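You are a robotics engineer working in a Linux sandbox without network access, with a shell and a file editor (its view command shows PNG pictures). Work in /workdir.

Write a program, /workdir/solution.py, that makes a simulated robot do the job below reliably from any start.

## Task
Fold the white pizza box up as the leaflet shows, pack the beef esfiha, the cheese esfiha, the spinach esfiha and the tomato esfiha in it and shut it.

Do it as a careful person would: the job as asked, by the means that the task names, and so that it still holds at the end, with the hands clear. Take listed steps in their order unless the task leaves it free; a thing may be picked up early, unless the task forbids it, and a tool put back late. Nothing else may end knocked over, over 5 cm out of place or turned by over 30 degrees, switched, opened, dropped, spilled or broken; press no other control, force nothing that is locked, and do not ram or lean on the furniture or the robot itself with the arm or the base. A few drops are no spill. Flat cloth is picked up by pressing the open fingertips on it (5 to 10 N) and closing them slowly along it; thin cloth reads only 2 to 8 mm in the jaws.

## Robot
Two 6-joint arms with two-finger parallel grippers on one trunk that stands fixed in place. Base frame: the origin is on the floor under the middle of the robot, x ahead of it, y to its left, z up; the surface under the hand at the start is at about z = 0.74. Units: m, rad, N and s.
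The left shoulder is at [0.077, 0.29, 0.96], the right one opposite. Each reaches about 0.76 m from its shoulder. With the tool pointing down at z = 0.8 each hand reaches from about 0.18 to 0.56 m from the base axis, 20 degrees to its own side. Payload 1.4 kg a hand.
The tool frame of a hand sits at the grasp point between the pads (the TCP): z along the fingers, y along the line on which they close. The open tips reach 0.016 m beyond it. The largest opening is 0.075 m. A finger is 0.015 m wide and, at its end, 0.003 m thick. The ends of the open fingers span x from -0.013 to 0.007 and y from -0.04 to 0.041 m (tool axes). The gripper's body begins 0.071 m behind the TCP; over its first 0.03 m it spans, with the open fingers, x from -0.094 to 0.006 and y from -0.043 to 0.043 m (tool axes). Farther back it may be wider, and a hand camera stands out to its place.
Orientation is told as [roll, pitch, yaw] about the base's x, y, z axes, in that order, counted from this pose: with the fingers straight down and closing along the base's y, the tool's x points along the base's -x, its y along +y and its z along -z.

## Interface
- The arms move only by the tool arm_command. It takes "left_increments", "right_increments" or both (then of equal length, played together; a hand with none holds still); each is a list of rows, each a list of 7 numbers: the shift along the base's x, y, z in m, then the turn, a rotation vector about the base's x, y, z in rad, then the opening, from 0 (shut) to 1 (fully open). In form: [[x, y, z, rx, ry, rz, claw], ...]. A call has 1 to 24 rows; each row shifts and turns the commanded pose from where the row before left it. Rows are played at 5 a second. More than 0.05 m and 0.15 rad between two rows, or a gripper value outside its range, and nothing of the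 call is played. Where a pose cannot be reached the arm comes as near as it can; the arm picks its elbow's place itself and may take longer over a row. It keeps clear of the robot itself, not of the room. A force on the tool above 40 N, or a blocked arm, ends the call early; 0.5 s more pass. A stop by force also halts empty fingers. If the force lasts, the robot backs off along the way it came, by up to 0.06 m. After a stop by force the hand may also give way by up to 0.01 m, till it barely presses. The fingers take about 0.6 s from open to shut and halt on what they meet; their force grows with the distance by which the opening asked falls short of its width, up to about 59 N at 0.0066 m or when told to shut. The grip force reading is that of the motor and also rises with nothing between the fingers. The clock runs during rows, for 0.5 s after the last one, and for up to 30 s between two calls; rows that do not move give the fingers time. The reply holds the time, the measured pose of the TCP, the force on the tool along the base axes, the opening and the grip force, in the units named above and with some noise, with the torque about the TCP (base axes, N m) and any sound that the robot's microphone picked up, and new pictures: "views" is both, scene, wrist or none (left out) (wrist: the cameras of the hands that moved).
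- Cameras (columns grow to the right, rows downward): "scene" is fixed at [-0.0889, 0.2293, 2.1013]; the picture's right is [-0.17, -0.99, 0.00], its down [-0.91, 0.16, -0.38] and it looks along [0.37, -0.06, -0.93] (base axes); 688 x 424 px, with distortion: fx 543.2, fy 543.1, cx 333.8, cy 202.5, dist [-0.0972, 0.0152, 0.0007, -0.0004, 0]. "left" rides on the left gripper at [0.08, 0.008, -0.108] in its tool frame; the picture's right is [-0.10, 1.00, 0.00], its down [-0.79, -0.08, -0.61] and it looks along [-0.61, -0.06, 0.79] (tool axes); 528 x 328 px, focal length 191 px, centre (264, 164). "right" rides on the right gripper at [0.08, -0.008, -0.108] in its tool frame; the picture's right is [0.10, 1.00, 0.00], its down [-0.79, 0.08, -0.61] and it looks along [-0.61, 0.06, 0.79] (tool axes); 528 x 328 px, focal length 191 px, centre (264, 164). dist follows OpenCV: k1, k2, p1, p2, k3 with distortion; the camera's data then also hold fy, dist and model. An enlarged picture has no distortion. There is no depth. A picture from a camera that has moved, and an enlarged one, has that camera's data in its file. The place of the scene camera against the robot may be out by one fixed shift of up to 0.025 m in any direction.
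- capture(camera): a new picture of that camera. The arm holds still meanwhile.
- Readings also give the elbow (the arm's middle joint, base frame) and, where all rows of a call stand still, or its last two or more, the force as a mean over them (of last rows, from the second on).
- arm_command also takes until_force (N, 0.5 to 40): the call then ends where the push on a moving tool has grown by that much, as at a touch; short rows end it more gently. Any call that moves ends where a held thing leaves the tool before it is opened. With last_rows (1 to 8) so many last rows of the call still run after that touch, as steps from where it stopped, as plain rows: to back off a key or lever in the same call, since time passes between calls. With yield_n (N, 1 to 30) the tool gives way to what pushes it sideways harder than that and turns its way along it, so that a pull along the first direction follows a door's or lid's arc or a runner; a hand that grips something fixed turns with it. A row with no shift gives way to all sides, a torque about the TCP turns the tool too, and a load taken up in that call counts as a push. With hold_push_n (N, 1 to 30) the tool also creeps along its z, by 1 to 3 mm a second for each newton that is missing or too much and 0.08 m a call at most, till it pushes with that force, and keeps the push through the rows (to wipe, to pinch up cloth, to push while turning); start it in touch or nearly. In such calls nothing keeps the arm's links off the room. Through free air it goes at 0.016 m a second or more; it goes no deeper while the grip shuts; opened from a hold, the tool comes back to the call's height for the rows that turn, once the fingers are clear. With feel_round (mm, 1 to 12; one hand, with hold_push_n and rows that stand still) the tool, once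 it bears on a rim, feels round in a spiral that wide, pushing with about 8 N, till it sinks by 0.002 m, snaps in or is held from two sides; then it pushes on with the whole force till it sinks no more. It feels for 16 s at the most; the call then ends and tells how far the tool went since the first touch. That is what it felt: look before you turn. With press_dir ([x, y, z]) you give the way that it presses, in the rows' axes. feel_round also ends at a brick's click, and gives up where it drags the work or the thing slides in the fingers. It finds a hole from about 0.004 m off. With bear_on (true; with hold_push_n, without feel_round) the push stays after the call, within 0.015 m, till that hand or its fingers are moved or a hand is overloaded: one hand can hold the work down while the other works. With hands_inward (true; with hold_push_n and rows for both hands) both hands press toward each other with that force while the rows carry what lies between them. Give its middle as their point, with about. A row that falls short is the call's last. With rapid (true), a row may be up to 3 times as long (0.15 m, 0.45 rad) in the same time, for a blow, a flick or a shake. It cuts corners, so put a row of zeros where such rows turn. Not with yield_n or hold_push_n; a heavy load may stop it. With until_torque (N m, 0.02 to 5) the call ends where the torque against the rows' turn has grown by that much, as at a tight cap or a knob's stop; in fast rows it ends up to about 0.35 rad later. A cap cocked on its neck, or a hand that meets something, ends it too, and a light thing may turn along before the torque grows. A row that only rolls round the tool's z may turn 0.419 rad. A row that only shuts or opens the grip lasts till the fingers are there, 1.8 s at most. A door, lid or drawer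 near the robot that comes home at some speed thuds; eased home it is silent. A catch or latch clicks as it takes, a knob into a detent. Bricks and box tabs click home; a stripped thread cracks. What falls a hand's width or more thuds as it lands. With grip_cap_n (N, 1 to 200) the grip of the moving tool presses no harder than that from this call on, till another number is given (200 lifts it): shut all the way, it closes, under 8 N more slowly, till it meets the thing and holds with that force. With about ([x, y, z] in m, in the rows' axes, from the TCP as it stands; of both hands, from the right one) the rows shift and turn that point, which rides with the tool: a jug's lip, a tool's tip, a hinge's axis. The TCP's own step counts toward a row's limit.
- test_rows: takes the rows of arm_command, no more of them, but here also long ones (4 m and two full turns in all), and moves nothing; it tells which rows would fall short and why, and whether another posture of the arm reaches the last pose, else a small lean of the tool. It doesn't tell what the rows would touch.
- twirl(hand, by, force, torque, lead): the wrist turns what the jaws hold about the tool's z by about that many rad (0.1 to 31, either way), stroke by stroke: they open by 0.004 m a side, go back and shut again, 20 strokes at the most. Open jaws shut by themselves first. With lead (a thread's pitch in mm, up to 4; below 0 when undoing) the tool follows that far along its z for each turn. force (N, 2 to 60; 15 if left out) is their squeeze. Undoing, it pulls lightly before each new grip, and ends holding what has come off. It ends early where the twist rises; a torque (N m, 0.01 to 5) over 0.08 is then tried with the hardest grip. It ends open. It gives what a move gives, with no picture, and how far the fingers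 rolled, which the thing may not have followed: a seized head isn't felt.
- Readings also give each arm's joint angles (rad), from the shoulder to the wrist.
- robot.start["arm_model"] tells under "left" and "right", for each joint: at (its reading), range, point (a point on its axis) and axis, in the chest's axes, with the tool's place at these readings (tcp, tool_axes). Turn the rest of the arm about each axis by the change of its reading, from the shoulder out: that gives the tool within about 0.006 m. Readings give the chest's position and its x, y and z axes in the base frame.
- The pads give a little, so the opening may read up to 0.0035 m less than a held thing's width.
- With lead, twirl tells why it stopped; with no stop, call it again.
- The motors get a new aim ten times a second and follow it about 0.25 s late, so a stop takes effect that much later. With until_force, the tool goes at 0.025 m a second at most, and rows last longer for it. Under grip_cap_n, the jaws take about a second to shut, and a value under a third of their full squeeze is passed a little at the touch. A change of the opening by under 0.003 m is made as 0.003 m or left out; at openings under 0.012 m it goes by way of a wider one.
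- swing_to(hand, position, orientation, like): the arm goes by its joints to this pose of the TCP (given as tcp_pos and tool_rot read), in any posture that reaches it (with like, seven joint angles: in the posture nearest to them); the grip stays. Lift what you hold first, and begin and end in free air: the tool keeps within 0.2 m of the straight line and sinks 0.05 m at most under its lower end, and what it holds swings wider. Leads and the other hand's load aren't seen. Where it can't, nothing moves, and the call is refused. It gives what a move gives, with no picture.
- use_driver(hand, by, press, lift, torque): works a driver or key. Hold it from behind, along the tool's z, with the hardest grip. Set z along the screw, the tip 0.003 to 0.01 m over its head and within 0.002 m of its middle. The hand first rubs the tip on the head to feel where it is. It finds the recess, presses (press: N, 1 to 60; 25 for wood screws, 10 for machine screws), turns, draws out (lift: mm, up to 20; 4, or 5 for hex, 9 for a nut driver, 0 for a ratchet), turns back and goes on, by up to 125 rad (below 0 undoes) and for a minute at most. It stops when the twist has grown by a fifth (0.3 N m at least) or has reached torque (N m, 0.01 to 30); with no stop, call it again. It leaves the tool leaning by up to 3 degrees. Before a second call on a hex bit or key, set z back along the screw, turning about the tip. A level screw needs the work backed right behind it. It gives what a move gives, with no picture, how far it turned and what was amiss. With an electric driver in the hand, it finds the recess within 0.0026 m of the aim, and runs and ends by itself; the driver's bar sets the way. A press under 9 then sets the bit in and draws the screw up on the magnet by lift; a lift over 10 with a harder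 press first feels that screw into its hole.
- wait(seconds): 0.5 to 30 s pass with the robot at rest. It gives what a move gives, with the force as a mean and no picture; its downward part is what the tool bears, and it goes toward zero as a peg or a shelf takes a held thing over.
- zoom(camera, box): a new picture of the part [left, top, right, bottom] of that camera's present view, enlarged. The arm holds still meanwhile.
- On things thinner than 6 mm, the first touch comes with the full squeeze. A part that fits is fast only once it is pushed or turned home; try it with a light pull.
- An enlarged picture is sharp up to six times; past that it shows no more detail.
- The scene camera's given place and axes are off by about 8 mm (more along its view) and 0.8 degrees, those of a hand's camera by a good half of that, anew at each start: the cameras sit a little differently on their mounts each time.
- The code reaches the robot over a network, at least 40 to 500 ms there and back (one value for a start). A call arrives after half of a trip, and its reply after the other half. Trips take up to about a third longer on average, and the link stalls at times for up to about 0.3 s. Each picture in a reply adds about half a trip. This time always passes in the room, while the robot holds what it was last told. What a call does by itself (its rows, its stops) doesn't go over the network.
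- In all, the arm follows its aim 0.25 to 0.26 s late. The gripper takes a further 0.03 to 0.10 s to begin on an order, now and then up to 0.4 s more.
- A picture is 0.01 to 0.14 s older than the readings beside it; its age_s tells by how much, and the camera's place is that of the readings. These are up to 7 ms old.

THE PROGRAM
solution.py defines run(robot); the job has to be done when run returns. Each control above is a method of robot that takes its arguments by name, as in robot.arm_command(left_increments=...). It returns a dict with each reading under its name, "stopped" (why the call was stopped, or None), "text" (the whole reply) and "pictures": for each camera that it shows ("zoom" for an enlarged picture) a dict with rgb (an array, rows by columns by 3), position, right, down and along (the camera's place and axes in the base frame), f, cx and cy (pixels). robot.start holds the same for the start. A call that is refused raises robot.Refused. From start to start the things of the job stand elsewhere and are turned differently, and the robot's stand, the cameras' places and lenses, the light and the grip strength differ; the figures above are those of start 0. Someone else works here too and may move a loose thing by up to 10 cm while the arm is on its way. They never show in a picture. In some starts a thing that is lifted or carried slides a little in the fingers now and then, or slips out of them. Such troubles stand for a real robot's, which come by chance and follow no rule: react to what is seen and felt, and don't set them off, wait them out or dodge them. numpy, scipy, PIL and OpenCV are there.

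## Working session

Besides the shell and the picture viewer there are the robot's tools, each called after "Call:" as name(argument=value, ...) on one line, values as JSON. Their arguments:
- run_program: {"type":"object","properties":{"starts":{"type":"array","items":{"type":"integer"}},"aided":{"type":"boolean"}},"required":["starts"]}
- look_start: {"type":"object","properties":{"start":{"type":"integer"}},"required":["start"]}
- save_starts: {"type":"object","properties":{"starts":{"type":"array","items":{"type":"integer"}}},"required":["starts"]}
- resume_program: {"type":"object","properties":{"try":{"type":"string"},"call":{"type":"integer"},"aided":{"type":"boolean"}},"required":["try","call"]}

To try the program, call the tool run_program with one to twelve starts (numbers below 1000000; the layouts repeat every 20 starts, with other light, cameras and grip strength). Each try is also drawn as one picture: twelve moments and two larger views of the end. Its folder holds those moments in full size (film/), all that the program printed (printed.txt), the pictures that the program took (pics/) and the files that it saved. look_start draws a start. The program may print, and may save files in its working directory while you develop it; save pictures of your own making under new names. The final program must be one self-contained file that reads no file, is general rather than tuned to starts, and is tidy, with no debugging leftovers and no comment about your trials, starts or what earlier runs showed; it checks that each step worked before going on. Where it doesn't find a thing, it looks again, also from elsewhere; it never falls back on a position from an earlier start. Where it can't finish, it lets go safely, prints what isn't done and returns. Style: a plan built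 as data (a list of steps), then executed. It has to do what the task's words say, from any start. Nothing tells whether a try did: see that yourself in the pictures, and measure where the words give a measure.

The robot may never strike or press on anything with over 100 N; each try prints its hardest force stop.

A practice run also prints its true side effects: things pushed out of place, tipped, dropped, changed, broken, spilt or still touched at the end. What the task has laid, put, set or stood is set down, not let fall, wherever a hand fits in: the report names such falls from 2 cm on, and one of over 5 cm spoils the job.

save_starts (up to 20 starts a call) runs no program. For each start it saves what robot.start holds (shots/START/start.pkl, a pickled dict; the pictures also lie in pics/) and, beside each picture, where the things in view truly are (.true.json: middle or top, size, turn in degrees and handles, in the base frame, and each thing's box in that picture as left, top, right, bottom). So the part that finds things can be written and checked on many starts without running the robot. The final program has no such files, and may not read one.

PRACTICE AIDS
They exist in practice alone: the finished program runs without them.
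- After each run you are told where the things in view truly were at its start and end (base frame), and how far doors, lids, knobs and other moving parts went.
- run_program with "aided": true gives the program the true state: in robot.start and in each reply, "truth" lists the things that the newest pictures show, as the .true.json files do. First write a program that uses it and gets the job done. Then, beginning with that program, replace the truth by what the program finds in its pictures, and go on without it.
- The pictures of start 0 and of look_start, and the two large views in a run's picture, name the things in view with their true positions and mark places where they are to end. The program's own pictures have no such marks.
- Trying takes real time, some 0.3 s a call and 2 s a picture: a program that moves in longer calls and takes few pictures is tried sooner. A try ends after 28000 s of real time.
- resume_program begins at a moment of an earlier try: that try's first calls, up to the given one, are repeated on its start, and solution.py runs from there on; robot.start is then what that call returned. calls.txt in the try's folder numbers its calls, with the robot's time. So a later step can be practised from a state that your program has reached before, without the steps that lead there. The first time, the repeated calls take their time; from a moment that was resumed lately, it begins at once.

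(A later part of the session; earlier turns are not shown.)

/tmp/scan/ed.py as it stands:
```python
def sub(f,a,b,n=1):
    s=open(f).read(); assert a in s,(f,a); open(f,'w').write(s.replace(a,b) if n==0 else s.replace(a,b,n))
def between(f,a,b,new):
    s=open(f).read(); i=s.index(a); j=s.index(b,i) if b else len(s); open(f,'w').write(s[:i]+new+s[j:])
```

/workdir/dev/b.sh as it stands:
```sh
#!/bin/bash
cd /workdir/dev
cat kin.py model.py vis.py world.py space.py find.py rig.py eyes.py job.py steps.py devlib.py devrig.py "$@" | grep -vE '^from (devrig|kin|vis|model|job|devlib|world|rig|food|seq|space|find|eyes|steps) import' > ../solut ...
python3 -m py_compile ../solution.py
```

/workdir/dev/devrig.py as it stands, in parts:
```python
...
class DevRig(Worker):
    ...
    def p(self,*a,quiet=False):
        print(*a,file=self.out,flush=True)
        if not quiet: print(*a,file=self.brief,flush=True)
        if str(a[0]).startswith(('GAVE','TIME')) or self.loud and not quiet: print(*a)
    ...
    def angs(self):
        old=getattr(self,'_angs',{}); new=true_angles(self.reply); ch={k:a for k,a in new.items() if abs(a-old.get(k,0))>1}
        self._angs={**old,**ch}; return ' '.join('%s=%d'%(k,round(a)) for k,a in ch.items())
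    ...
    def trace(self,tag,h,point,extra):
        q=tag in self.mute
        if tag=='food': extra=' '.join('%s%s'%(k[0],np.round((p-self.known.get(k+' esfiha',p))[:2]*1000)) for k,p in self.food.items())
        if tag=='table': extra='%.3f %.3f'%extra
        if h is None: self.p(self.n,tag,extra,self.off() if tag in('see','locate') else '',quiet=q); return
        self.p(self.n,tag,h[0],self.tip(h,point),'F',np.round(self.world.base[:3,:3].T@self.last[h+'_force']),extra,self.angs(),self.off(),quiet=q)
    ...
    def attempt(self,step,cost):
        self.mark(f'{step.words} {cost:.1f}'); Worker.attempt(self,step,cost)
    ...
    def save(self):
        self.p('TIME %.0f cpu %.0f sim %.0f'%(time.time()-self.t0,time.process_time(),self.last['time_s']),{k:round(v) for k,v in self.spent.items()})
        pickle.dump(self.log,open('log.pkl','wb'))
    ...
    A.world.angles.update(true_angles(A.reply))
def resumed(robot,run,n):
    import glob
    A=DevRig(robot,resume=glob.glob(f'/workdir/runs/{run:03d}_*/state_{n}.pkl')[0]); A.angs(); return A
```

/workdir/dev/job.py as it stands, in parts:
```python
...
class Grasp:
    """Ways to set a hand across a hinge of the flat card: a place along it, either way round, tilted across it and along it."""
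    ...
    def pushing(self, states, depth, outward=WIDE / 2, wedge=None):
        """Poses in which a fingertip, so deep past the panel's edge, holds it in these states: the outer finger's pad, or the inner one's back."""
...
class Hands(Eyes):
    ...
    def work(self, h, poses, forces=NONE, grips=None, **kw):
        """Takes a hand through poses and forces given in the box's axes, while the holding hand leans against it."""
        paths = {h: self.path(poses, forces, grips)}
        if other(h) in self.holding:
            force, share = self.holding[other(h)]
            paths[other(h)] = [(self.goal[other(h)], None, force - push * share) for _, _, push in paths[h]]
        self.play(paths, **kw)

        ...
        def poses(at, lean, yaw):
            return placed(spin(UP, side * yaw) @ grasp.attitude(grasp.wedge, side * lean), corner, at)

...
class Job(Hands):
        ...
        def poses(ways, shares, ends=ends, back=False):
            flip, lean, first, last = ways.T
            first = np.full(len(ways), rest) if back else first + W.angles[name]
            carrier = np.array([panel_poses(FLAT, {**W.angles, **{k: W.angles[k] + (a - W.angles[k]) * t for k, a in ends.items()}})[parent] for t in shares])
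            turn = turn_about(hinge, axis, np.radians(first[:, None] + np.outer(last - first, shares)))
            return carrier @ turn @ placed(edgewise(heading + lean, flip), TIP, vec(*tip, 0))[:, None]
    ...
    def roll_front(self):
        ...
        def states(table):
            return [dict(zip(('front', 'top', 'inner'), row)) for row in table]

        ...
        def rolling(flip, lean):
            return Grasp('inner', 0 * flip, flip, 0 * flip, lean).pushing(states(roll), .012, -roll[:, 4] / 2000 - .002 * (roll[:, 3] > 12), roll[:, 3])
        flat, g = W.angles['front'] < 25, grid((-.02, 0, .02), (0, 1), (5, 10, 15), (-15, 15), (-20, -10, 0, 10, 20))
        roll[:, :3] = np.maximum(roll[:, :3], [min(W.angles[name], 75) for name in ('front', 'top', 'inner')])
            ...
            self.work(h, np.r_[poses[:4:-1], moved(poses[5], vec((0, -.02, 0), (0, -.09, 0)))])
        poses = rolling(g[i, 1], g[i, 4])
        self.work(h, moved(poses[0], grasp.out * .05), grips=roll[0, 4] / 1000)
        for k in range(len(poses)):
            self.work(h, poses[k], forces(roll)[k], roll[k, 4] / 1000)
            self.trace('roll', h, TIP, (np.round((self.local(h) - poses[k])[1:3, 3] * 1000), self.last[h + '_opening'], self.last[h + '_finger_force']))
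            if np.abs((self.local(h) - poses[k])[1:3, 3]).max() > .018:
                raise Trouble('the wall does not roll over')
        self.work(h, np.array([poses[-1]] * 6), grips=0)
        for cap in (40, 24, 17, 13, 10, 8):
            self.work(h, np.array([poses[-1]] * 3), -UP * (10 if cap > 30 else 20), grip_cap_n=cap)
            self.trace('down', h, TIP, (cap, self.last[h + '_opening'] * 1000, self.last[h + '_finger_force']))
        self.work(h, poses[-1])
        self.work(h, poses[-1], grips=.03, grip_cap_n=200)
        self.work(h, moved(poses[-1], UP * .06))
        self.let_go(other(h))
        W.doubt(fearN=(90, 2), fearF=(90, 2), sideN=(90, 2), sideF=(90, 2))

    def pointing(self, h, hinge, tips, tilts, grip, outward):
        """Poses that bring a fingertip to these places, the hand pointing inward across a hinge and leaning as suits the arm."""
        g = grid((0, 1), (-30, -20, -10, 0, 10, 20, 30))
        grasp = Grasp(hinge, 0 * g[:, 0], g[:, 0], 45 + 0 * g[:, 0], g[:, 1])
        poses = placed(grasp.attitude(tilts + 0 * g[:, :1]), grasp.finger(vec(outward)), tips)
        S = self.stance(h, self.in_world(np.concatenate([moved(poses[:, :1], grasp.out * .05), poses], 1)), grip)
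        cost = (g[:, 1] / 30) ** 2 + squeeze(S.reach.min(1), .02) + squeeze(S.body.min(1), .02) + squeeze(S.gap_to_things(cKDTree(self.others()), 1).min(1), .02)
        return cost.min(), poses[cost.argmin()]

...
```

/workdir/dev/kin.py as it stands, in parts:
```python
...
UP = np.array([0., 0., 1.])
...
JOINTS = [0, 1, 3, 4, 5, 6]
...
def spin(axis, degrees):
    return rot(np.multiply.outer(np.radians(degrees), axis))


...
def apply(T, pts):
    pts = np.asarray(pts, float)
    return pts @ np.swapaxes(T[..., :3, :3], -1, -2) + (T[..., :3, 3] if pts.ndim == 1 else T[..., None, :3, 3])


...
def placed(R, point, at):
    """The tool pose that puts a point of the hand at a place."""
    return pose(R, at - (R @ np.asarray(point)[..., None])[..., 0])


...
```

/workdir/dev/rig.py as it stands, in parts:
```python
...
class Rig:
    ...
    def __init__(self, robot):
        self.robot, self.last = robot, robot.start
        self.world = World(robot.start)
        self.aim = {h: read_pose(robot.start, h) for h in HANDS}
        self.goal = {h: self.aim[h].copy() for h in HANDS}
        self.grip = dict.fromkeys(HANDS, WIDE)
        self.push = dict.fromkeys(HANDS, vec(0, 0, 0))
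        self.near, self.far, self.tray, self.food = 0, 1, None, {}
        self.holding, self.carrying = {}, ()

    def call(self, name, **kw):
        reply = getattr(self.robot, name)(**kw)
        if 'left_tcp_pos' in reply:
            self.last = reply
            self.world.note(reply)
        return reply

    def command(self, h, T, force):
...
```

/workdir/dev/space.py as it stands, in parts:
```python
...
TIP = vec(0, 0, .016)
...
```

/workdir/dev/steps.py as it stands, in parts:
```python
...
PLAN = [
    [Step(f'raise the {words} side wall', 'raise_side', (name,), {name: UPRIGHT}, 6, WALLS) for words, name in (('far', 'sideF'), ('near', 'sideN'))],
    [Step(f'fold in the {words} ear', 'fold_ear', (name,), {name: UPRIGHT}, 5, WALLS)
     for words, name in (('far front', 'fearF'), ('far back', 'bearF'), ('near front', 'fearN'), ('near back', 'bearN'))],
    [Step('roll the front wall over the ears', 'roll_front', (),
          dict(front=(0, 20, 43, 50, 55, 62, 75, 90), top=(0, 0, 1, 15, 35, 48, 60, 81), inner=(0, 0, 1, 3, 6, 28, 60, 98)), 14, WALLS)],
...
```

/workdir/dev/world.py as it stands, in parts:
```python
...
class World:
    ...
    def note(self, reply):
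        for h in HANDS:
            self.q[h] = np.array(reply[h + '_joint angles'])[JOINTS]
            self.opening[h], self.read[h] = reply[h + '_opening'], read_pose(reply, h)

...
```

```bash
cd /workdir/dev; cat kin.py model.py world.py devlib.py; cat e21.py
```

```text
from collections import namedtuple
from contextlib import suppress
from copy import copy
from functools import lru_cache, reduce

import cv2
import numpy as np
from scipy.spatial import ConvexHull, cKDTree
from scipy.spatial.transform import Rotation

DEG = np.pi / 180
UP = np.array([0., 0., 1.])
DOWN = np.diag([-1., 1., -1.])
JOINTS = [0, 1, 3, 4, 5, 6]


def vec(*a):
    return np.array(a, float)


def unit(v):
    return np.asarray(v, float) / np.linalg.norm(v)


def dot(a, b):
    return (a * b).sum(-1)


def grid(*axes):
    """All combinations of the values, one a row."""
    return np.stack(np.meshgrid(*axes, indexing='ij'), -1).reshape(-1, len(axes)).astype(float)


def rot(turn):
    turn = np.array(turn, float)
    return Rotation.from_rotvec(turn.reshape(-1, 3)).as_matrix().reshape(turn.shape[:-1] + (3, 3))


def spin(axis, degrees):
    return rot(np.multiply.outer(np.radians(degrees), axis))


def rotvec(R):
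    return Rotation.from_matrix(R).as_rotvec()


def pose(R=np.eye(3), p=(0, 0, 0)):
    T = np.zeros(np.broadcast_shapes(R.shape[:-2], np.shape(p)[:-1]) + (4, 4))
    T[..., :3, :3], T[..., :3, 3], T[..., 3, 3] = R, p, 1
    return T


def inv(T):
    return np.linalg.inv(T)


def apply(T, pts):
    pts = np.asarray(pts, float)
    return pts @ np.swapaxes(T[..., :3, :3], -1, -2) + (T[..., :3, 3] if pts.ndim == 1 else T[..., None, :3, 3])


def turn_about(point, axis, angle):
    R = rot(np.multiply.outer(angle, axis))
    return pose(R, point - R @ point)


def moved(T, by):
    return pose(T[..., :3, :3], T[..., :3, 3] + by)


def placed(R, point, at):
    """The tool pose that puts a point of the hand at a place."""
    return pose(R, at - (R @ np.asarray(point)[..., None])[..., 0])


def down(yaw=0., tilt=0., toward=0.):
    """Fingers down, turned by yaw, then leant so that they point toward a compass direction (degrees)."""
    return spin(UP, toward) @ spin((0, -1, 0), tilt) @ spin(UP, np.subtract(yaw, toward)) @ DOWN


def read_pose(reply, hand):
    return pose(Rotation.from_euler('xyz', reply[hand + '_tool_rot']).as_matrix() @ DOWN, reply[hand + '_tcp_pos'])


class Chain:
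    """Kinematics of one arm, from the robot's own model: a turret, three parallel joints, a side joint and a roll."""

    def __init__(self, start, hand):
        model = start['arm_model'][hand]
        self.at, self.range = np.array(model['at'])[JOINTS], np.array(model['range'])[JOINTS]
        self.range[2, 0] = .3
        self.points = np.array(model['point'])[JOINTS] + start['chest position']
        self.axes = np.array([unit(model['axis'][j]) for j in JOINTS])
        u, _, vt = np.linalg.svd(np.array(model['tool_axes']).T)
        self.tool = pose(u @ vt, np.array(model['tcp']) + start['chest position'])
        self.upright = self.frames(vec(0, 0, 0, 0, np.pi / 2, 0))
        self.stack = np.array([apply(f, p) for f, p in zip(self.upright, self.points)])
        self.stack[4, 0], self.stack[5] = self.stack[5, 0], (self.upright[5] @ self.tool)[:3, 3]

    def frames(self, q):
        T, out = np.eye(4), []
        for j in range(6):
            T = T @ turn_about(self.points[j], self.axes[j], q[..., j] - self.at[j])
            out.append(T)
        return out

    def forward(self, q):
        return self.frames(q)[5] @ self.tool

    def jacobian(self, q, point):
        """How a point that rides on the hand shifts, and how the hand turns, with each joint."""
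        F = self.frames(q)
        axes = np.stack([f[..., :3, :3] @ a for f, a in zip(F, self.axes)], -1)
        points = np.stack([apply(f, p) for f, p in zip(F, self.points)], -1)
        return np.concatenate([np.cross(axes, point[..., None] - points, axis=-2), axes], -2)

    def solve(self, T):
        """The joint angles for tool poses, and the reach that is to spare."""
        out, upper, fore, wrist, hand = np.diff(self.stack, axis=0)
        x, y, z, p = np.moveaxis(T[..., :3, :], -1, 0)
        to = p - hand[2] * z - hand[0] * x - self.stack[0]
        heading = np.arctan2(to[..., 1], to[..., 0])
        ahead = np.stack([np.cos(heading), np.sin(heading), 0 * heading], -1)
        side, pitch = np.cross(UP, ahead), np.arctan2(dot(z, ahead), z[..., 2])
        a, b = dot(to, ahead) - out[0] - wrist[2] * np.sin(pitch), to[..., 2] - out[2] - wrist[2] * np.cos(pitch)
        l1, l2 = upper[2], np.linalg.norm(fore)
        bend = np.arccos(np.clip((a * a + b * b - l1 * l1 - l2 * l2) / (2 * l1 * l2), -1, 1))
        lean = np.arctan2(a, b) - np.arctan2(l2 * np.sin(bend), l1 + l2 * np.cos(bend))
        elbow = bend + np.arctan2(-fore[0], fore[2])
        pin = ahead * np.cos(pitch)[..., None] - UP * np.sin(pitch)[..., None]
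        sense = np.sign(self.axes[0][2])
        q = [sense * heading, lean, elbow, (pitch - lean - elbow + np.pi) % (2 * np.pi) - np.pi,
             np.arccos(np.clip(sense * dot(z, side), -1, 1)), sense * np.arctan2(-dot(pin, y), dot(pin, x))]
        return np.stack(q, -1), l1 + l2 - np.hypot(a, b)
from kin import *

TABLE = 0.74
CARD = 0.003


def _panels():
    """The die-cut in mm: name -> (parent, hinge point, hinge axis, outline). u across, v toward the lid."""
    def both(half):
        return half + [(-u, v) for u, v in half[::-1]]
    P = {
        'base': (None, (0, 0), (1, 0), both([(91.5, -96.6), (91.5, 96.6)])),
        'front': ('base', (0, -96.6), (-1, 0), both([(91.6, -144.5), (91.6, -96.6)])),
        'top': ('front', (0, -144.5), (-1, 0), both([(88.5, -151.4), (88.5, -144.5)])),
        'inner': ('top', (0, -151.4), (-1, 0), both([(33, -197), (35, -200), (65.5, -200), (67.5, -197), (85.8, -197), (88.5, -151.4)])),
        'back': ('base', (0, 96.6), (1, 0), both([(90.4, 96.6), (90.4, 144.7)])),
        'lid': ('back', (0, 144.7), (1, 0), both([(87, 144.7), (87, 327.5)])),
        'flap': ('lid', (0, 327.5), (1, 0), both([(82, 327.5), (70.6, 366.7)])),
    }
    for s, tag in ((-1, 'N'), (1, 'F')):
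        def side(pts):
            return [(s * u, v) for u, v in pts][::s]
        P['side' + tag] = ('base', (s * 91.5, 0), (0, -s), side([(91.5, -93.3), (139.2, -93.3), (139.2, 93.3), (91.5, 93.3)]))
        P['fear' + tag] = ('side' + tag, (s * 116, -93.2), (-1, 0), side([(94.3, -152.8), (127, -152.8), (137.3, -133), (137.3, -93.2), (94.3, -93.2)]))
        P['bear' + tag] = ('side' + tag, (s * 116, 93.2), (1, 0), side([(94.3, 93.2), (137.3, 93.2), (137.3, 128.4), (127.2, 148.4), (94.3, 148.4)]))
        P['wing' + tag] = ('lid', (s * 87, 236), (0, -s), side([(87, 150.8), (94.5, 152.2), (103, 157.8), (110.7, 166.9), (119, 179.3), (126.6, 194), (126.6, 304.5), (87, 320)]))
    return {k: (p, vec(*h, 0) / 1000, vec(*a, 0), np.array(o, float) / 1000) for k, (p, h, a, o) in P.items()}


PANELS = _panels()
FOLDS = [k for k in PANELS if k != 'base']


def panel_poses(base, angles):
    """Pose of each panel's middle plane (flat coordinates -> world); angles in degrees."""
    out = {'base': base}
    for name in FOLDS:
        parent, point, axis, _ = PANELS[name]
        out[name] = out[parent] @ turn_about(point, axis, np.radians(angles.get(name, 0)))
    return out


def box_pose(x, y, yaw):
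    return pose(spin(UP, np.degrees(yaw)), np.stack([x, y, 0 * x + TABLE + CARD / 2], -1))


def hand_shapes(opening):
    """Convex parts of a hand, in tool coordinates."""
    cuts = [grid((-.006, .007), (0, .002), (.016,)), grid((-.036, .007), (0, .008), (-.014,)),
            np.r_[grid((-.075, .008), (0,), (-.05,)), grid((-.075, -.004), (.035,), (-.055,))], grid((-.094, .008), (0, .035), (-.068,))]
    fingers = [(np.r_[a, b] + [0, opening / 2, 0]) * [1, s, 1] for a, b in zip(cuts, cuts[1:]) for s in (-1, 1)]
    return fingers + [grid((-.094, .008), (-.052, .052), (-.062, -.085)), grid((-.09, -.012), (-.033, .033), (-.085, -.18)),
                      grid((-.02, .08), (-.012, .012), (-.125, -.135)), grid((.065, .11), (-.022, .022), (-.095, -.14))]
from vis import *

HANDS = ('left', 'right')
ARM = {'left': 0, 'right': 30}
SCENE, BOX, FOLD, STATES = 60, 66, 72, 72 + len(FOLDS)
PLAY = vec(.25, .12, .15, .3, .35, .3) * DEG
APEX = vec(.005, .001, .0155)
PLATFORM = vec(-.3, -.424, .798), vec(.139, .424, .85), .024


class World:
    """A Kalman filter over the arms' errors, the cameras' mounts, the box's pose and its folds."""

    def __init__(self, start):
        self.chain = {h: Chain(start, h) for h in HANDS}
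        self.mount = {h: inv(read_pose(start, h)) @ View(start['pictures'][h]).given for h in HANDS}
        self.q = {h: self.chain[h].at.copy() for h in HANDS}
        self.seen_at = dict(self.q)
        self.opening = {h: .075 for h in HANDS}
        self.read = {h: read_pose(start, h) for h in HANDS}
        self.x = np.zeros(STATES)
        arm = np.r_[vec(1.3, 1.5, 1.5, 3, 1.5, 3) * DEG, vec(1, 1, 1, 1, 1, .7) * DEG, vec(0, .08, .15, 1, 2, 0) * DEG, PLAY, [.003] * 3, [.4 * DEG] * 3]
        self.P = np.diag(np.r_[arm, arm, [.015] * 3, [.8 * DEG] * 3, np.zeros(STATES - BOX)] ** 2)
        for h in HANDS:
            self.x[ARM[h] + 12:ARM[h] + 18] = vec(0, .1, .1, .4, -.5, 0) * DEG
            s, along = slice(ARM[h] + 24, ARM[h] + 27), self.mount[h][:3, 2]
            self.P[s, s] += np.outer(along, along) * .006 ** 2
        along = start['pictures']['scene']['along']
        self.P[SCENE:SCENE + 3, SCENE:SCENE + 3] += np.outer(along, along) * .015 ** 2
        self.base = box_pose(.4, .15, 0)
        self.angles = dict.fromkeys(FOLDS, 0.)

    def note(self, reply):
        for h in HANDS:
            self.q[h] = np.array(reply[h + '_joint angles'])[JOINTS]
            self.opening[h], self.read[h] = reply[h + '_opening'], read_pose(reply, h)

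    def _terms(self, h, q):
        """How the joints' true angles depend on the state: offset, slope, sag under gravity, play."""
        ch = self.chain[h]
        F = ch.frames(q)
        P = [apply(f, p) for f, p in zip(F, ch.points)]
        masses = [(1.3, (P[1] + P[2]) / 2), (.9, (P[2] + P[3]) / 2), (.45, (P[3] + P[4]) / 2), (.4, P[5]), (.7, apply(F[5] @ ch.tool, [-.04, 0, -.1]))]
        load = [np.cross(sum(9.81 * m * (c - P[j]) for m, c in masses[max(j - 1, 0):]), F[j][..., :3, :3] @ ch.axes[j])[..., 2] for j in range(6)]
        return np.stack([np.ones_like(q), q - vec(.5, .7, 1.3, .9, 1.57, 0), np.stack(load, -1), np.ones_like(q)], -2)

    def joint_error(self, h, q):
        return (self._terms(h, q) * self.x[ARM[h]:ARM[h] + 24].reshape(4, 6)).sum(-2)

    def true_of(self, h, T, q):
        """Where the tool truly is when it reads T at the joint angles q."""
        ch = self.chain[h]
        return ch.forward(q + self.joint_error(h, q)) @ inv(ch.forward(q)) @ T

    def tool(self, h):
        return self.true_of(h, self.read[h], self.q[h])

    def command_for(self, h, true):
        """The joint readings at which the joints truly stand at these angles."""
        return true - self.joint_error(h, true - self.joint_error(h, true))

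    def camera_mount(self, h):
        return nudged(self.mount[h], self.x[ARM[h] + 24:ARM[h] + 30])

    def view(self, camera, pic):
        """A view, placed as well as is known, and the Jacobian of its pose."""
        v, A = View(pic), np.zeros((6, STATES))
        if camera == 'scene':
            v.T = nudged(v.given, self.x[SCENE:BOX])
            A[:, SCENE:BOX] = np.eye(6)
        else:
            q, i = self.q[camera], ARM[camera]
            keep = np.exp(-np.abs(q - self.seen_at[camera]) / .6 - .05)
            self.seen_at[camera] = q
            s = slice(i + 18, i + 24)
            self.x[s] *= keep
            self.P[s] *= keep[:, None]
            self.P[:, s] *= keep
            self.P[s, s] += np.diag(PLAY ** 2 * (1 - keep ** 2))
            tool = self.true_of(camera, v.given @ inv(self.mount[camera]), q)
            v.T = tool @ self.camera_mount(camera)
            J = self.chain[camera].jacobian(q + self.joint_error(camera, q), v.T[:3, 3])
            A[:, i:i + 24] = np.tile(J, 4) * self._terms(camera, q).ravel()
            A[:, i + 24:i + 30] = np.kron(np.eye(2), tool[:3, :3])
        v.A, v.camera, v.prior = A, camera, v.T
        self._hide_arms(v)
        return v

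    def _hide_arms(self, v):
        mask = np.zeros(v.hidden.shape, 'u1')
        for h in HANDS:
            tool, ch = self.tool(h), self.chain[h]
            parts = [apply(tool, s) for s in hand_shapes(self.opening[h])]
            if h == v.camera:
                parts = parts[:-2]
            else:
                P = [apply(f, p) for f, p in zip(ch.frames(self.q[h] + self.joint_error(h, self.q[h])), ch.points)]
                ball = grid(*[(-.036, .036)] * 3)
                parts += [np.r_[a + ball, b + ball] for a, b in zip(P, P[1:] + [apply(tool, [-.045, 0, -.15])])]
            for part in parts + [grid((.1, .165), (y, y + .09), (.775, .875)) for y in np.arange(-.45, .44, .09) if h == v.camera]:
                px, depth = v.project(part)
                if (depth > .02).sum() > 2:
                    hull = cv2.convexHull(np.int32(np.clip(px[depth > .02], -5000, 5000)))
                    cv2.fillConvexPoly(mask, hull, 1)
                    cv2.polylines(mask, [hull], True, 1, int(np.clip(.007 * v.f / depth.max(), 3, 40)))
        v.hidden = mask > 0

    def doubt(self, shift=0., turn=0., **folds):
        """Allows for the box having moved (m, degrees); folds: name=(angle, spread), in degrees."""
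        self.P[[BOX, BOX + 1, BOX + 5], [BOX, BOX + 1, BOX + 5]] += vec(shift, shift, turn * DEG) ** 2
        for name, (angle, spread) in folds.items():
            i = FOLD + FOLDS.index(name)
            self.angles[name], self.P[i], self.P[:, i] = self.angles[name] if angle is None else angle, 0, 0
            self.P[i, i] = (spread * DEG) ** 2

    def fit(self, views, tries=0, base=None, angles=None):
        w, U = np.linalg.eigh(self.P)
        L = U * np.sqrt(np.maximum(w, 0))
        A = np.vstack([v.A for v in views] + [np.eye(STATES)[BOX:]])
        noise = np.eye(len(A), 6 * len(views)) * np.tile([.0003] * 3 + [.08 * DEG] * 3, len(views))
        fit = Fit(views, self.base if base is None else base, angles or self.angles, np.hstack([A @ L, noise]))
        fit.gain = L @ fit.basis[:, :STATES].T
        return fit.search(tries) if tries else fit.refine()

    def accept(self, fit):
        fit.set(fit.z)
        self.x[:BOX] += (fit.gain @ fit.z)[:BOX]
        self.P = self.P - fit.gain @ (np.eye(len(fit.z)) - fit.cov) @ fit.gain.T
        self.base, self.angles = fit.base, fit.angles

    def correct(self, d, H, K):
        self.x[:BOX] += d[:BOX]
        self.base, self.P = nudged(self.base, d[BOX:]), self.P - K @ H @ self.P

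    def touched(self, h, point, too_high, spread):
        """Learns from a point of a hand, in the base frame, that was believed higher than it is."""
        q, H = self.q[h], np.zeros((1, STATES))
        H[0, ARM[h]:ARM[h] + 24] = np.tile(self.chain[h].jacobian(q + self.joint_error(h, q), point)[2], 4) * self._terms(h, q).ravel()
        K = self.P @ H.T / (H @ self.P @ H.T + spread ** 2)
        self.correct(-K[:, 0] * too_high, H, K)

    def see_tips(self, h, pic):
        """Places the hand's camera against the open fingertips, seen before a bright ground."""
        v = View(pic, self.camera_mount(h))
        tips = (APEX + [0, self.opening[h] / 2, 0]) * vec((1, -1, 1), (1, 1, 1))
        seen = []
        for px in v.project(tips)[0]:
            x0, y0 = np.maximum(np.int32(px - 50), 0)
            patch = v.gray[y0:y0 + 100, x0:x0 + 100]
            dark, light = np.percentile(patch, [2, 70])
            _, label = cv2.connectedComponents(np.uint8(patch < dark + .3 * (light - dark)))
            finger = label == label[-1, patch[-1].argmin()]
            top = np.flatnonzero(finger.any(1))[0]
            if top < 2 or light < 1.4 * dark:
                return False
            seen += [x0 + np.nonzero(finger[top:top + 4])[1].mean(), y0 + top - .8]

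        def shown(d):
            v.T = nudged(self.camera_mount(h), d)
            return v.project(tips)[0].ravel()
        s, d, H = slice(ARM[h] + 24, ARM[h] + 30), np.zeros(STATES), np.zeros((4, STATES))
        for _ in range(3):
            H[:, s] = np.array([(shown(d[s] + e) - shown(d[s])) / 1e-4 for e in np.eye(6) * 1e-4]).T
            K = self.P @ H.T @ np.linalg.inv(H @ self.P @ H.T + np.eye(4) * .7 ** 2)
            d = K @ (seen - shown(d[s]) + H @ d)
        self.tip_miss = seen - shown(d[s])
        if np.abs(self.tip_miss).max() > 3:
            return False
        self.correct(d, H, K)
        return True
from world import *
TN={'left side':'sideN','right side':'sideF','left front ear':'fearN','right front ear':'fearF','left back ear':'bearN','right back ear':'bearF','front wall':'front','wall top':'top','inner wall':'inner','back wall':'back','lid':'lid','left lid wing':'wingN','right lid wing':'wingF','lid flap':'flap'}
def things(r):
    t=r.get('truth') or []
    return {x['name']:x for x in (t['things'] if isinstance(t,dict) else t)}
def true_angles(r):
    return {TN.get(k[16:],k[16:]):x['now'] for k,x in things(r).items() if 'now' in x}
def true_box(r):
    T=things(r)
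    if 'white pizza box' not in T: return None
    b=T['white pizza box']; src=[[0,0]]; dst=[b['centre'][:2]]
    for k,p in (('left side',(-.0915,0)),('right side',(.0915,0)),('front wall',(0,-.0966)),('back wall',(0,.0966))):
        if 'white pizza box '+k in T: src.append(p); dst.append(T['white pizza box '+k]['pivot'][:2])
    src=np.array(src,float); dst=np.array(dst); yaw=np.radians(b['yaw'])
    if len(src)>2:
        a=src-src.mean(0); c=dst-dst.mean(0)
        yaw=np.arctan2((a[:,0]*c[:,1]-a[:,1]*c[:,0]).sum(),(a*c).sum())
    t=dst.mean(0)-rot([0,0,yaw])[:2,:2]@src.mean(0)
    return box_pose(t[0],t[1],yaw)
def draw(fit_or_view, base=None, angles=None, found=None):
    v=fit_or_view; im=v.rgb.copy()
    im[v.hidden]=im[v.hidden]//2+np.uint8([0,0,60])
    rim=rim_in_view(v,base,angles)
    if len(rim['px']):
        off,clear=edge_offsets(v,rim,2)
        for p,o,c in zip(rim['px'],off,clear):
            cv2.circle(im,tuple(np.int32(np.round(p))),1,(0,220,0) if c>.3 and abs(o)<1.2 else (255,0,0),-1)
    return im
def sheet(ims,cols,path='/tmp/a.png',w=None):
    h,w0=ims[0].shape[:2]; w=w or w0; h=h*w//w0
    ims=[cv2.resize(i,(w,h),interpolation=cv2.INTER_AREA) for i in ims]
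    while len(ims)%cols: ims.append(0*ims[0])
    cv2.imwrite(path,np.vstack([np.hstack(ims[i:i+cols]) for i in range(0,len(ims),cols)])[...,::-1])
def run(robot):
    DevRig(robot).go_on()
```

```bash
cd /workdir/dev; sed -n 318,330p job.py; cat t52.py; ls ../runs | tail -8; grep -n "HEARD" ../runs/069_start3/trace.txt | grep -v reach | head; grep -E "roll|down" ../runs/069_start3/trace.txt | head -30; echo; grep -E "roll|down" ../runs/069_start17/trace.txt | head -24
```

```text
        shift = self.food_in(self.picture(h)).get(name, was + 1) - was
        self.trace('shift', None, None, shift * 1000)
        if np.linalg.norm(shift) > .02:
            raise Trouble(f'the {name} esfiha is not where it was')
        pick, put = moved(picks[i], shift), moved(puts[i], -UP * .001)
        self.play({h: [(moved(pick, UP * z), None, NONE) for z in (.03, .01, 0, 0)]})
        self.play({h: [(pick, 0, NONE)] * 10}, grip_cap_n=4)
        self.trace('gripped', h, TIP, (self.last[h + '_opening'] * 1000, self.last[h + '_finger_force']))
        for leg in ([moved(pick, UP * .004)], [moved(pick, UP * .065)], self.arc(moved(pick, UP * .065), moved(put, UP * .065)), [moved(put, UP * z) for z in (.03, .012, .004, 0, 0)]):
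            if not .04 < self.last[h + '_opening'] < .062:
                raise Trouble(f'the {name} esfiha is not in the fingers')
            self.carrying = pick, put
            self.play({h: [(T, None, NONE) for T in leg]}, step=.02, turn=.1, carrying=True)
from devrig import *
E=[.205,.155,.155,.305,.155,.255,.305,.205,.255,.255,.355,.305,.305,.155,.255,.255,.305,.155,.205,.255]
def prof(v,turns,ys):
    xs=np.arange(.15,.45,.002); T=v.T; out=[]
    for a in turns:
        v.T=turn_about(vec(.3,ys.mean(),0),UP,a*DEG)@T
        rgb,seen=v.from_above(xs,ys,TABLE); l=np.log(rgb.mean(2)+10); ok=seen[4:]&seen[:-4]
        st=np.where(ok,l[4:]-l[:-4],np.nan); 
        out.append(np.where(ok.mean(1)>.4,np.nan_to_num(np.nanmedian(st,1)),0))
    v.T=T; return xs[2:-2],np.max(out,0)
import warnings; warnings.simplefilter('ignore')
if __name__=='__main__':
  for s in range(40):
    st=pickle.load(open(f'/workdir/shots/{s}/start.pkl','rb')); W=World(st)
    v=W.view('right',st['pictures']['right']); xs,p=prof(v,np.arange(-7,7.1,1),np.arange(-.3,.05,.004))
    i=p.argmax(); far=p[np.abs(xs-xs[i])>.02].max()
    print('%d E%.3f cam%.2f: %+.0f %.2f (%.2f)'%(s,E[s%20],v.T[0,3],(xs[i]-E[s%20])*1000,p[i],far),end='\n' if s%3==2 else ' | ')
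065_start17
066_start17
067_start17
068_start17
069_start10
069_start17
069_start3
069_start8
189:HEARD 344 heard: click, click
310:HEARD 569 right : row 11 (row 11: joint 6 at its end (1 is at the shoulder); short by 0.001 m and 0.087 rad)
323:HEARD 590 right : row 11 (row 11: joint 6 at its end (1 is at the shoulder); short by 0.001 m and 0.087 rad)
== roll the front wall over the ears 0.2 @295 670s
328 roll r [  -0.2 -194.6   40.5] F [-3. -2.  0.] (array([0., 1.]), 0.0518, 0.1) inner=1 top=1 front=44 fearF=89 [1.9 6.  1.4]
329 roll r [   0.9 -153.7   70.9] F [-4. -3.  0.] (array([2., 2.]), 0.0518, 0.1) front=69 [1.9 6.  1.4]
330 roll r [   0.3 -112.9   77.3] F [-4. -6. -0.] (array([2., 1.]), 0.0517, 0.0) inner=6 top=8 front=91 fearF=92 [1.9 6.  1.4]
331 roll r [  0.1 -99.4  73.8] F [-4. -8.  1.] (array([3., 1.]), 0.0517, 0.1) inner=13 top=20 fearF=95 fearN=110 [1.9 6.  1.4]
332 roll r [  0.4 -90.   66.9] F [-2. -5.  3.] (array([3., 1.]), 0.0545, 0.1) top=36 fearF=99 fearN=111 sideF=77 [1.9 6.  1.4]
333 roll r [  1.  -82.8  56.6] F [-3. -5.  4.] (array([4., 2.]), 0.0545, 0.2) top=54 fearF=103 sideF=80 [1.9 6.  1.4]
334 roll r [  2.4 -79.6  43.9] F [-3. -2.  5.] (array([4., 1.]), 0.0547, 0.8) top=74 fearN=102 sideF=86 [1.9 6.  1.4]
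335 roll r [  2.6 -82.7  34.3] F [-1.  0.  4.] (array([ 1., -0.]), 0.052, 1.5) top=95 front=87 fearF=95 fearN=93 sideN=91 sideF=92 [1.9 6.  1.4]
336 roll r [  1.8 -82.8  31.1] F [-2. -3.  6.] (array([-1.,  1.]), 0.0445, 0.9) top=94 inner=27 fearF=93 fearN=92 [1.9 6.  1.4]
337 roll r [  1.6 -85.9  25. ] F [-3. -3.  5.] (array([-3., -0.]), 0.0365, 1.2) top=92 inner=47 fearF=91 fearN=90 [1.9 6.  1.4]
338 roll r [  1.3 -86.3  23. ] F [-2. -2.  5.] (array([-1.,  2.]), 0.0268, 1.0) inner=56 front=88 [1.9 6.  1.4]
339 roll r [  0.1 -89.2  22.2] F [2. 4. 7.] (array([-1.,  5.]), 0.0194, 10.9) top=95 inner=64 fearF=90 sideN=90 [1.9 6.  1.4]
340 roll r [ -0.2 -91.   21.5] F [-3. -7.  7.] (array([2., 6.]), 0.0139, 34.0) top=74 inner=95 front=90 sideN=89 sideF=89 [1.9 6.  1.4]
342 down r [ -0.4 -92.8  23.2] F [ 1. -3. 17.] (40, 8.6, 36.3) inner=111 top=69 [1.9 6.  1.4]
343 down r [ -0.9 -93.9  22.9] F [ 0. -0. 26.] (24, 8.8, 24.9) inner=107 top=73 [1.9 6.  1.4]
344 down r [ -1.  -93.5  21.9] F [ 0. -2. 26.] (17, 9.2, 19.3) inner=100 top=81 [1.9 6.  1.4]
345 down r [  0.5 -92.   18.1] F [ 1. -0. 20.] (13, 9.4, 13.8) inner=98 top=83 [1.9 6.  1.4]
346 down r [  0.2 -92.   17.4] F [ 1. -1. 19.] (10, 9.4, 12.7)  [1.9 6.  1.4]
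347 down r [  2.  -92.1  11.6] F [-0.  1. 12.] (8, 9.5, 6.8)  [1.9 6.  1.4]

== roll the front wall over the ears 0.2 @246 535s
280 roll r [   1.2 -195.4   41.9] F [ 1. -0.  0.] (array([-1.,  2.]), 0.0523, 0.0) inner=1 top=1 front=43 fearF=88 [-7.8 -2.  -0.5]
281 roll r [   0.7 -154.9   68.5] F [-0. -2. -2.] (array([ 1., -0.]), 0.0521, 0.1) front=67 [-7.8 -2.  -0.5]
282 roll r [   0.  -112.9   79.1] F [-3. -5.  0.] (array([2., 3.]), 0.0521, 0.0) inner=6 top=7 front=90 fearF=90 [-7.8 -2.  -0.5]
283 roll r [  0.4 -99.5  76. ] F [ 4. -1.  0.] (array([3., 3.]), 0.0521, 0.1) inner=13 top=18 fearF=93 fearN=93 [-7.8 -2.  -0.5]
284 roll r [  0.6 -90.6  69.3] F [-2. -5.  4.] (array([2., 3.]), 0.055, 0.1) top=33 sideF=85 [-7.8 -2.  -0.5]
285 roll r [  1.2 -81.7  59. ] F [2. 1. 4.] (array([5., 4.]), 0.0552, 0.2) top=51 [-7.8 -2.  -0.5]
286 roll r [  2.2 -80.2  44.5] F [-2. -2.  5.] (array([3., 2.]), 0.0552, 0.7) top=75 front=88 sideN=86 sideF=86 [-7.8 -2.  -0.5]
287 roll r [  2.4 -83.8  37.5] F [-2. -1.  6.] (array([-0.,  3.]), 0.0526, 1.2) top=93 front=82 fearF=89 fearN=89 sideN=90 sideF=90 [-7.8 -2.  -0.5]
288 roll r [  2.4 -83.4  32.9] F [-0.  1.  6.] (array([-2.,  3.]), 0.0446, 1.2) top=84 inner=36 front=84 [-7.8 -2.  -0.5]
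289 roll r [  2.6 -84.8  26.6] F [-3. -1.  4.] (array([-2.,  1.]), 0.036, 1.1) inner=54 front=87 [-7.8 -2.  -0.5]
290 roll r [  2.8 -86.6  22.7] F [-2. -1.  4.] (array([-2.,  2.]), 0.0271, 0.7) top=95 inner=55 front=88 [-7.8 -2.  -0.5]
291 roll r [  1.7 -88.3  21.4] F [0. 1. 7.] (array([0., 4.]), 0.0197, 8.9) top=96 inner=62 [-7.6 -2.  -0.5]
292 roll r [  0.9 -89.2  21.2] F [3. 0. 9.] (array([4., 5.]), 0.0149, 37.1) top=79 inner=88 front=90 sideN=89 sideF=89 [-7.2 -2.  -0.5]
294 down r [  1.  -89.2  21.6] F [ 4. -0. 21.] (40, 13.4, 35.3) top=74 inner=96 [-7.2 -2.  -0.5]
295 down r [ -0.1 -90.2  21.5] F [ 0. -3. 28.] (24, 13.4, 24.3)  [-7.2 -2.  -0.5]
296 down r [  0.2 -90.   22. ] F [ 1. -2. 26.] (17, 13.4, 18.8)  [-7.2 -2.  -0.5]
297 down r [  0.3 -90.1  21.1] F [ 0. -2. 27.] (13, 13.899999999999999, 13.7)  [-7.2 -2.  -0.5]
298 down r [  0.5 -90.1  21.1] F [ 1. -1. 25.] (10, 13.899999999999999, 13.4)  [-7.2 -2.  -0.5]
299 down r [  1.6 -88.9  17.1] F [ 1. -0. 18.] (8, 14.4, 9.5) inner=98 [-7.2 -2.  -0.5]
== roll the front wall over the ears 0.2 @307 616s
== roll the front wall over the ears 0.2 @319 640s
== roll the front wall over the ears 0.2 @331 662s
GAVE UP 4 tries to roll the front wall over the ears have failed
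```

```bash
cd /workdir/dev; python3 - <<'EOF'
import pickle
L=pickle.load(open('/workdir/runs/069_start3/log.pkl','rb'))
for n,name,kw,r,*_ in L:
    if n==344: print({k:(v if k in('heard','sound','stopped') else '') for k,v in r.items()}); print(r['text'][-300:])
EOF
cat ed.py; grep -E "roll|down" ../runs/069_start8/trace.txt | head -22 | tail -10 | cut -c1-150
```

```text
{'stopped': None, 'text': '', 'time_s': '', 'left_tcp_pos': '', 'left_tool_rot': '', 'left_force': '', 'left_mean force': '', 'left_torque': '', 'left_opening': '', 'left_finger_force': '', 'left_joint angles': '', 'left_elbow': '', 'right_tcp_pos': '', 'right_tool_rot': '', 'right_force': '', 'right_mean force': '', 'right_torque': '', 'right_opening': '', 'right_finger_force': '', 'right_joint angles': '', 'right_elbow': '', "left joints allow a turn about the tool's z of": '', "right joints allow a turn about the tool's z of": '', 'chest position': '', 'chest axes': '', 'heard': 'click, click', 'truth': ''}
_elbow: [0.235, -0.0989, 1.0539]
left joints allow a turn about the tool's z of: [1.745, -1.047]
right joints allow a turn about the tool's z of: [1.047, -3.142]
chest position: [-0.0004, -0.0002, 0.96]
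chest axes: [[1.0, 0.0, 0.0006], [0.0, 1.0, 0.0003], [-0.0006, -0.0003, 1.0]]
heard: click, click
def sub(f,a,b,n=1):
    s=open(f).read(); assert a in s,(f,a); open(f,'w').write(s.replace(a,b) if n==0 else s.replace(a,b,n))
def between(f,a,b,new):
    s=open(f).read(); i=s.index(a); j=s.index(b,i) if b else len(s); open(f,'w').write(s[:i]+new+s[j:])
353 roll r [  7.7 -88.2  21.8] F [3. 3. 5.] (array([0., 3.]), 0.02, 13.3) inner=65 front=89 sideN=90 [-6.9  4.9  0.1]
354 roll r [  6.8 -89.3  21.7] F [ 0. -5.  4.] (array([4., 5.]), 0.0156, 41.4) inner=87 top=78 front=90 [-6.9  4.9  0.1]
356 down r [  7.2 -89.1  22.9] F [ 2.  0. 17.] (40, 14.4, 28.2) inner=93 top=75 sideN=89 [-6.9  4.9  0.1]
357 down r [  6.8 -89.5  22.8] F [ 0. -2. 23.] (24, 14.4, 21.7)  [-6.9  4.9  0.1]
358 down r [  6.8 -89.6  22.8] F [-0. -2. 24.] (17, 14.4, 21.0)  [-6.9  4.9  0.1]
359 down r [  6.9 -89.1  22.3] F [ 1. -2. 23.] (13, 14.8, 12.7)  [-6.9  4.9  0.1]
360 down r [  6.6 -89.1  22.2] F [ 1. -2. 22.] (10, 14.8, 13.1)  [-6.9  4.9  0.1]
361 down r [  7.1 -88.5  17.1] F [ 0. -1. 16.] (8, 15.2, 8.2) inner=96 front=89 [-6.9  4.9  0.1]
== roll the front wall over the ears 0.9 @369 795s
384 roll r [   5.9 -108.1   57.2] F [-1. -2. -0.] (array([1., 0.]), 0.0516, 0.1)  [-6.5  4.6  0.3]
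```

```bash
cd /workdir/dev; python3 - <<'EOF'
from ed import *
sub('rig.py',"""            self.world.note(reply)
        return reply""","""            self.world.note(reply)
        self.clicks += str(reply.get('heard')).count('click')
        return reply""")
sub('rig.py',"self.holding, self.carrying = {}, ()","self.holding, self.carrying, self.clicks = {}, (), 0")
sub('job.py',"""            return Grasp('inner', 0 * flip, flip, 0 * flip, lean).pushing(states(roll), .012, -roll[:, 4] / 2000 - .002 * (roll[:, 3] > 12), roll[:, 3])
""","""            depth = np.interp(np.arange(-len(roll), 0), (-5, -3, -1), (.012, .003, .004))
            return Grasp('inner', 0 * flip, flip, 0 * flip, lean).pushing(states(roll), depth, -roll[:, 4] / 2000 - .002 * (roll[:, 3] > 12), roll[:, 3])
""")
between('job.py',"        self.work(h, np.array([poses[-1]] * 6), grips=0)\n","        self.work(h, poses[-1], grips=.03, grip_cap_n=200)","""        self.latch(h, poses[-1])
""")
sub('job.py',"    def pointing(self","""    def latch(self, h, T):
        \"\"\"Pinches the double wall, rocking to lift its tabs over the floor, then strokes it down with an ever lighter grip till both tabs click.\"\"\"
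        self.clicks = 0
        for rock in (0, 8, 14, 14):
            rocked = placed(spin((1, 0, 0), rock) @ T[:3, :3], TIP, apply(T, TIP))
            self.work(h, np.array([T] * 4 + [rocked] * 3 + [T] * 2), grips=0, grip_cap_n=200)
            self.trace('down', h, TIP, (rock, self.last[h + '_opening'] * 1000, self.last[h + '_finger_force']))
            for cap in (40, 24, 17, 13, 10, 8):
                if self.last[h + '_opening'] < .0115 and self.clicks < 2:
                    self.work(h, np.array([T] * 3), -UP * (10 if cap > 30 else 20), grip_cap_n=cap)
                    self.trace('down', h, TIP, (cap, self.last[h + '_opening'] * 1000, self.last[h + '_finger_force']))
            self.work(h, T)
            if self.clicks > 1:
                return
            self.work(h, np.array([T] * 3), grips=.018, grip_cap_n=200)

    def pointing(self""")
sub('devrig.py',"""def resumed(robot,run,n):
    import glob
    A=DevRig(robot,resume=glob.glob(f'/workdir/runs/{run:03d}_*/state_{n}.pkl')[0]); A.angs(); return A""",
"""def resumed(robot,run,n=None):
    import glob
    files=glob.glob(f'/workdir/runs/{run:03d}_*/state_{n if n else "*"}.pkl'); q=np.r_[robot.start['left_joint angles'],robot.start['right_joint angles']]
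    def far(f):
        w=pickle.load(open(f,'rb'))['world']['q']; return np.abs(np.r_[w['left'],w['right']]-q[JOINTS+[7+j for j in JOINTS]]).max()
    f=min(files,key=far); A=DevRig(robot,resume=f); A.p('from',f,round(far(f),3)); A.angs(); return A""")
EOF
cat > e22.py <<'EOF'
def run(robot):
    A=resumed(robot,69); A.loud=True; A.mute=tuple(m for m in A.mute if m not in('roll','down'))
    A.attempt(PLAN[2][0],0); A.save()
EOF
./b.sh e22.py && echo ok
```

```text
ok
```

Call:
resume_program(try="069_start17", call=246, aided=true)

```text
start 17: the program ran to its end; ended at 596 s after 58 calls; force stops 0; side effects: none; picture: runs/071_start17/film.png
truly, at the start (base frame, m): white pizza box middle [0.381, 0.153, 0.741], turned 14.0 degrees; beef esfiha middle [0.253, -0.211, 0.752], turned -97.0 degrees; white pizza box inside top [0.381, 0.155, 0.743], turned 14.0 degrees; cheese esfiha middle [0.327, -0.163, 0.752], turned -27.0 degrees; spinach esfiha middle [0.388, -0.227, 0.752], turned 43.0 degrees; tomato esfiha middle [0.462, -0.179, 0.752], turned 113.0 degrees; esfiha tray middle [0.358, -0.195, 0.744], turned -97.0 degrees; white pizza box left side middle [0.269, 0.125, 0.741], turned to 0.0 degrees (shut 90.0, open 0.0); white pizza box left front ear middle [0.299, 0.006, 0.741], turned to -0.0 degrees (shut 90.0, open 0.0); white pizza box front wall middle [0.41, 0.036, 0.741], turned to -0.0 degrees (shut 90.0, open 0.0); white pizza box wall top middle [0.417, 0.009, 0.741], turned to -0.0 degrees (shut 90.0, open 0.0); white pizza box inner wall middle [0.424, -0.017, 0.741], turned to 0.0 degrees (shut 90.0, open 0.0); white pizza box left back ear middle [0.24, 0.242, 0.741], turned to 0.0 degrees (shut 90.0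, open 0.0); white pizza box back wall middle [0.352, 0.27, 0.741], turned to -0.0 degrees (shut 90.0, open 0.0); white pizza box right side middle [0.494, 0.181, 0.741], turned to 0.0 degrees (shut 90.0, open 0.0); white pizza box right front ear middle [0.523, 0.062, 0.741], turned to -0.0 degrees (shut 90.0, open 0.0)
truly, at the end (base frame, m): white pizza box middle [0.359, 0.113, 0.741], turned -6.0 degrees; beef esfiha middle [0.253, -0.211, 0.752], turned -97.0 degrees; white pizza box inside top [0.36, 0.114, 0.743], turned -6.0 degrees; cheese esfiha middle [0.327, -0.163, 0.752], turned -27.0 degrees; spinach esfiha middle [0.388, -0.227, 0.752], turned 43.0 degrees; tomato esfiha middle [0.462, -0.179, 0.752], turned 113.0 degrees; white pizza box left back ear middle [0.305, 0.212, 0.766], turned to 89.8 degrees (shut 90.0, open 0.0); white pizza box right back ear middle [0.434, 0.199, 0.766], turned to 89.7 degrees (shut 90.0, open 0.0); white pizza box left side middle [0.268, 0.122, 0.766], turned to 88.7 degrees (shut 90.0, open 0.0); white pizza box back wall middle [0.372, 0.233, 0.742], turned to 0.1 degrees (shut 90.0, open 0.0); white pizza box right side middle [0.451, 0.103, 0.766], turned to 88.7 degrees (shut 90.0, open 0.0); white pizza box wall top middle [0.35, 0.02, 0.79], turned to 79.8 degrees (shut 90.0, open 0.0); white pizza box inner wall middle [0.35, 0.023, 0.767], turned to 99.2 degrees (shut 90.0, open 0.0); white pizza box left front ear middle [0.287, 0.026, 0.766], turned to 89.6 degrees (shut 90.0, open 0.0); white pizza box front wall middle [0.349, 0.016, 0.766], turned to 89.5 degrees (shut 90.0, open 0.0); white pizza box lid middle [0.384, 0.348, 0.742], turned to -0.1 degrees (shut 90.0, open 0.0)
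truly, parts that move: white pizza box left side turns from 90 (shut) to 0 (open) degrees: 0 at the start, 0 to 147.2 on the way, 88.7 at the end; white pizza box left front ear turns from 90 (shut) to 0 (open) degrees: -0 at the start, -29.8 to 150.3 on the way, 89.6 at the end; white pizza box front wall turns from 90 (shut) to 0 (open) degrees: -0 at the start, -0.1 to 90.7 on the way, 89.5 at the end; white pizza box wall top turns from 90 (shut) to 0 (open) degrees: -0 at the start, -0.2 to 97.2 on the way, 79.8 at the end; white pizza box inner wall turns from 90 (shut) to 0 (open) degrees: 0 at the start, -0.1 to 109.8 on the way, 99.2 at the end; white pizza box left back ear turns from 90 (shut) to 0 (open) degrees: 0 at the start, -29.8 to 163.5 on the way, 89.8 at the end; white pizza box back wall turns from 90 (shut) to 0 (open) degrees: -0 at the start, -0.7 to 0.2 on the way, 0.1 at the end; white pizza box right side turns from 90 (shut) to 0 (open) degrees: 0 at the start, 0 to 146 on the way, 88.7 at the end
== roll the front wall over the ears 0.0 @246 0s
246 plan (0.19852585804768455, array([ 0.,  1.,  5., 15.,  0.]), array([-0.6, 39.3])) 
280 roll r [   1.1 -195.9   41.6] F [-2. -1.  1.] (array([-1.,  2.]), 0.0523, 0.1) inner=1 top=1 front=43 fearF=88 [-7.  -2.2 -0.4]
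281 roll r [   0.6 -154.8   68.5] F [ 1. -0. -4.] (array([ 1., -0.]), 0.0521, 0.0) front=67 [-7.  -2.2 -0.4]
282 roll r [   0.  -112.9   79.1] F [-2. -4.  0.] (array([2., 3.]), 0.0521, 0.2) inner=6 top=7 front=90 fearF=90 [-7.  -2.2 -0.4]
283 roll r [   0.5 -100.2   76. ] F [-3. -7.  0.] (array([2., 3.]), 0.0518, 0.0) inner=13 top=17 fearF=92 fearN=93 [-7.  -2.2 -0.4]
284 roll r [  0.4 -90.4  68.9] F [-1. -4.  3.] (array([3., 3.]), 0.0547, 0.0) top=33 [-7.  -2.2 -0.4]
285 roll r [  0.9 -82.2  58.8] F [-4. -5.  4.] (array([4., 4.]), 0.055, 0.3) top=51 [-7.  -2.2 -0.4]
286 roll r [  1.4 -80.1  44.3] F [-3. -2.  4.] (array([3., 2.]), 0.0552, 1.2) top=76 front=87 sideN=87 [-7.  -2.2 -0.4]
287 roll r [  2.6 -83.5  36.9] F [-3. -1.  7.] (array([-0.,  2.]), 0.0523, 1.0) top=93 inner=14 front=83 fearF=89 fearN=89 sideN=90 sideF=90 [-7.  -2.2 -0.4]
288 roll r [  2.5 -83.2  32.6] F [-2.  0.  5.] (array([-2.,  3.]), 0.0446, 1.2) top=85 inner=36 front=84 [-7.  -2.2 -0.4]
289 roll r [  2.8 -84.9  22.9] F [-1.  0.  2.] (array([-5.,  1.]), 0.0358, 0.9) top=95 inner=47 front=88 [-7.  -2.2 -0.4]
290 roll r [  1.  -84.   15.9] F [1. 2. 5.] (array([-3.,  3.]), 0.0269, 1.0) inner=56 top=97 [-7.  -2.2 -0.4]
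291 roll r [  0.3 -86.5  14.5] F [-1. -4.  9.] (array([-0.,  5.]), 0.0206, 15.8) inner=70 top=91 [-7.  -2.2 -0.4]
292 roll r [  0.4 -89.9  14.3] F [-1. -2. 10.] (array([3., 6.]), 0.0137, 29.5) inner=99 front=90 top=72 sideN=88 sideF=88 [-7.  -2.2 -0.4]
293 down r [  0.4 -92.2  14. ] F [ 3.  2. 11.] (0, 8.6, 34.9) inner=110 top=70 [-7.  -2.2 -0.4]
294 down r [  0.2 -91.7  14.5] F [ 2. -2. 22.] (40, 8.6, 35.2)  [-7.  -2.2 -0.4]
295 down r [ -0.9 -92.8  14.3] F [ 1.  0. 28.] (24, 8.9, 25.4) inner=108 top=73 [-7.  -2.2 -0.4]
HEARD 296 heard: click, click
296 down r [ -0.6 -92.8  13.5] F [-0. -1. 27.] (17, 9.1, 19.3) inner=100 top=80 [-7.  -2.2 -0.4]
304 box [351. 110.  -7.] [-7.8 -2.4 -0.7] sideN=89(+3) sideF=89(+1) top=80(+1) inner=99(-1) front=90(+2)
TIME 74 cpu 6 sim 596 {'arm_command': 64, 'wait': 2, 'capture': 2}
```

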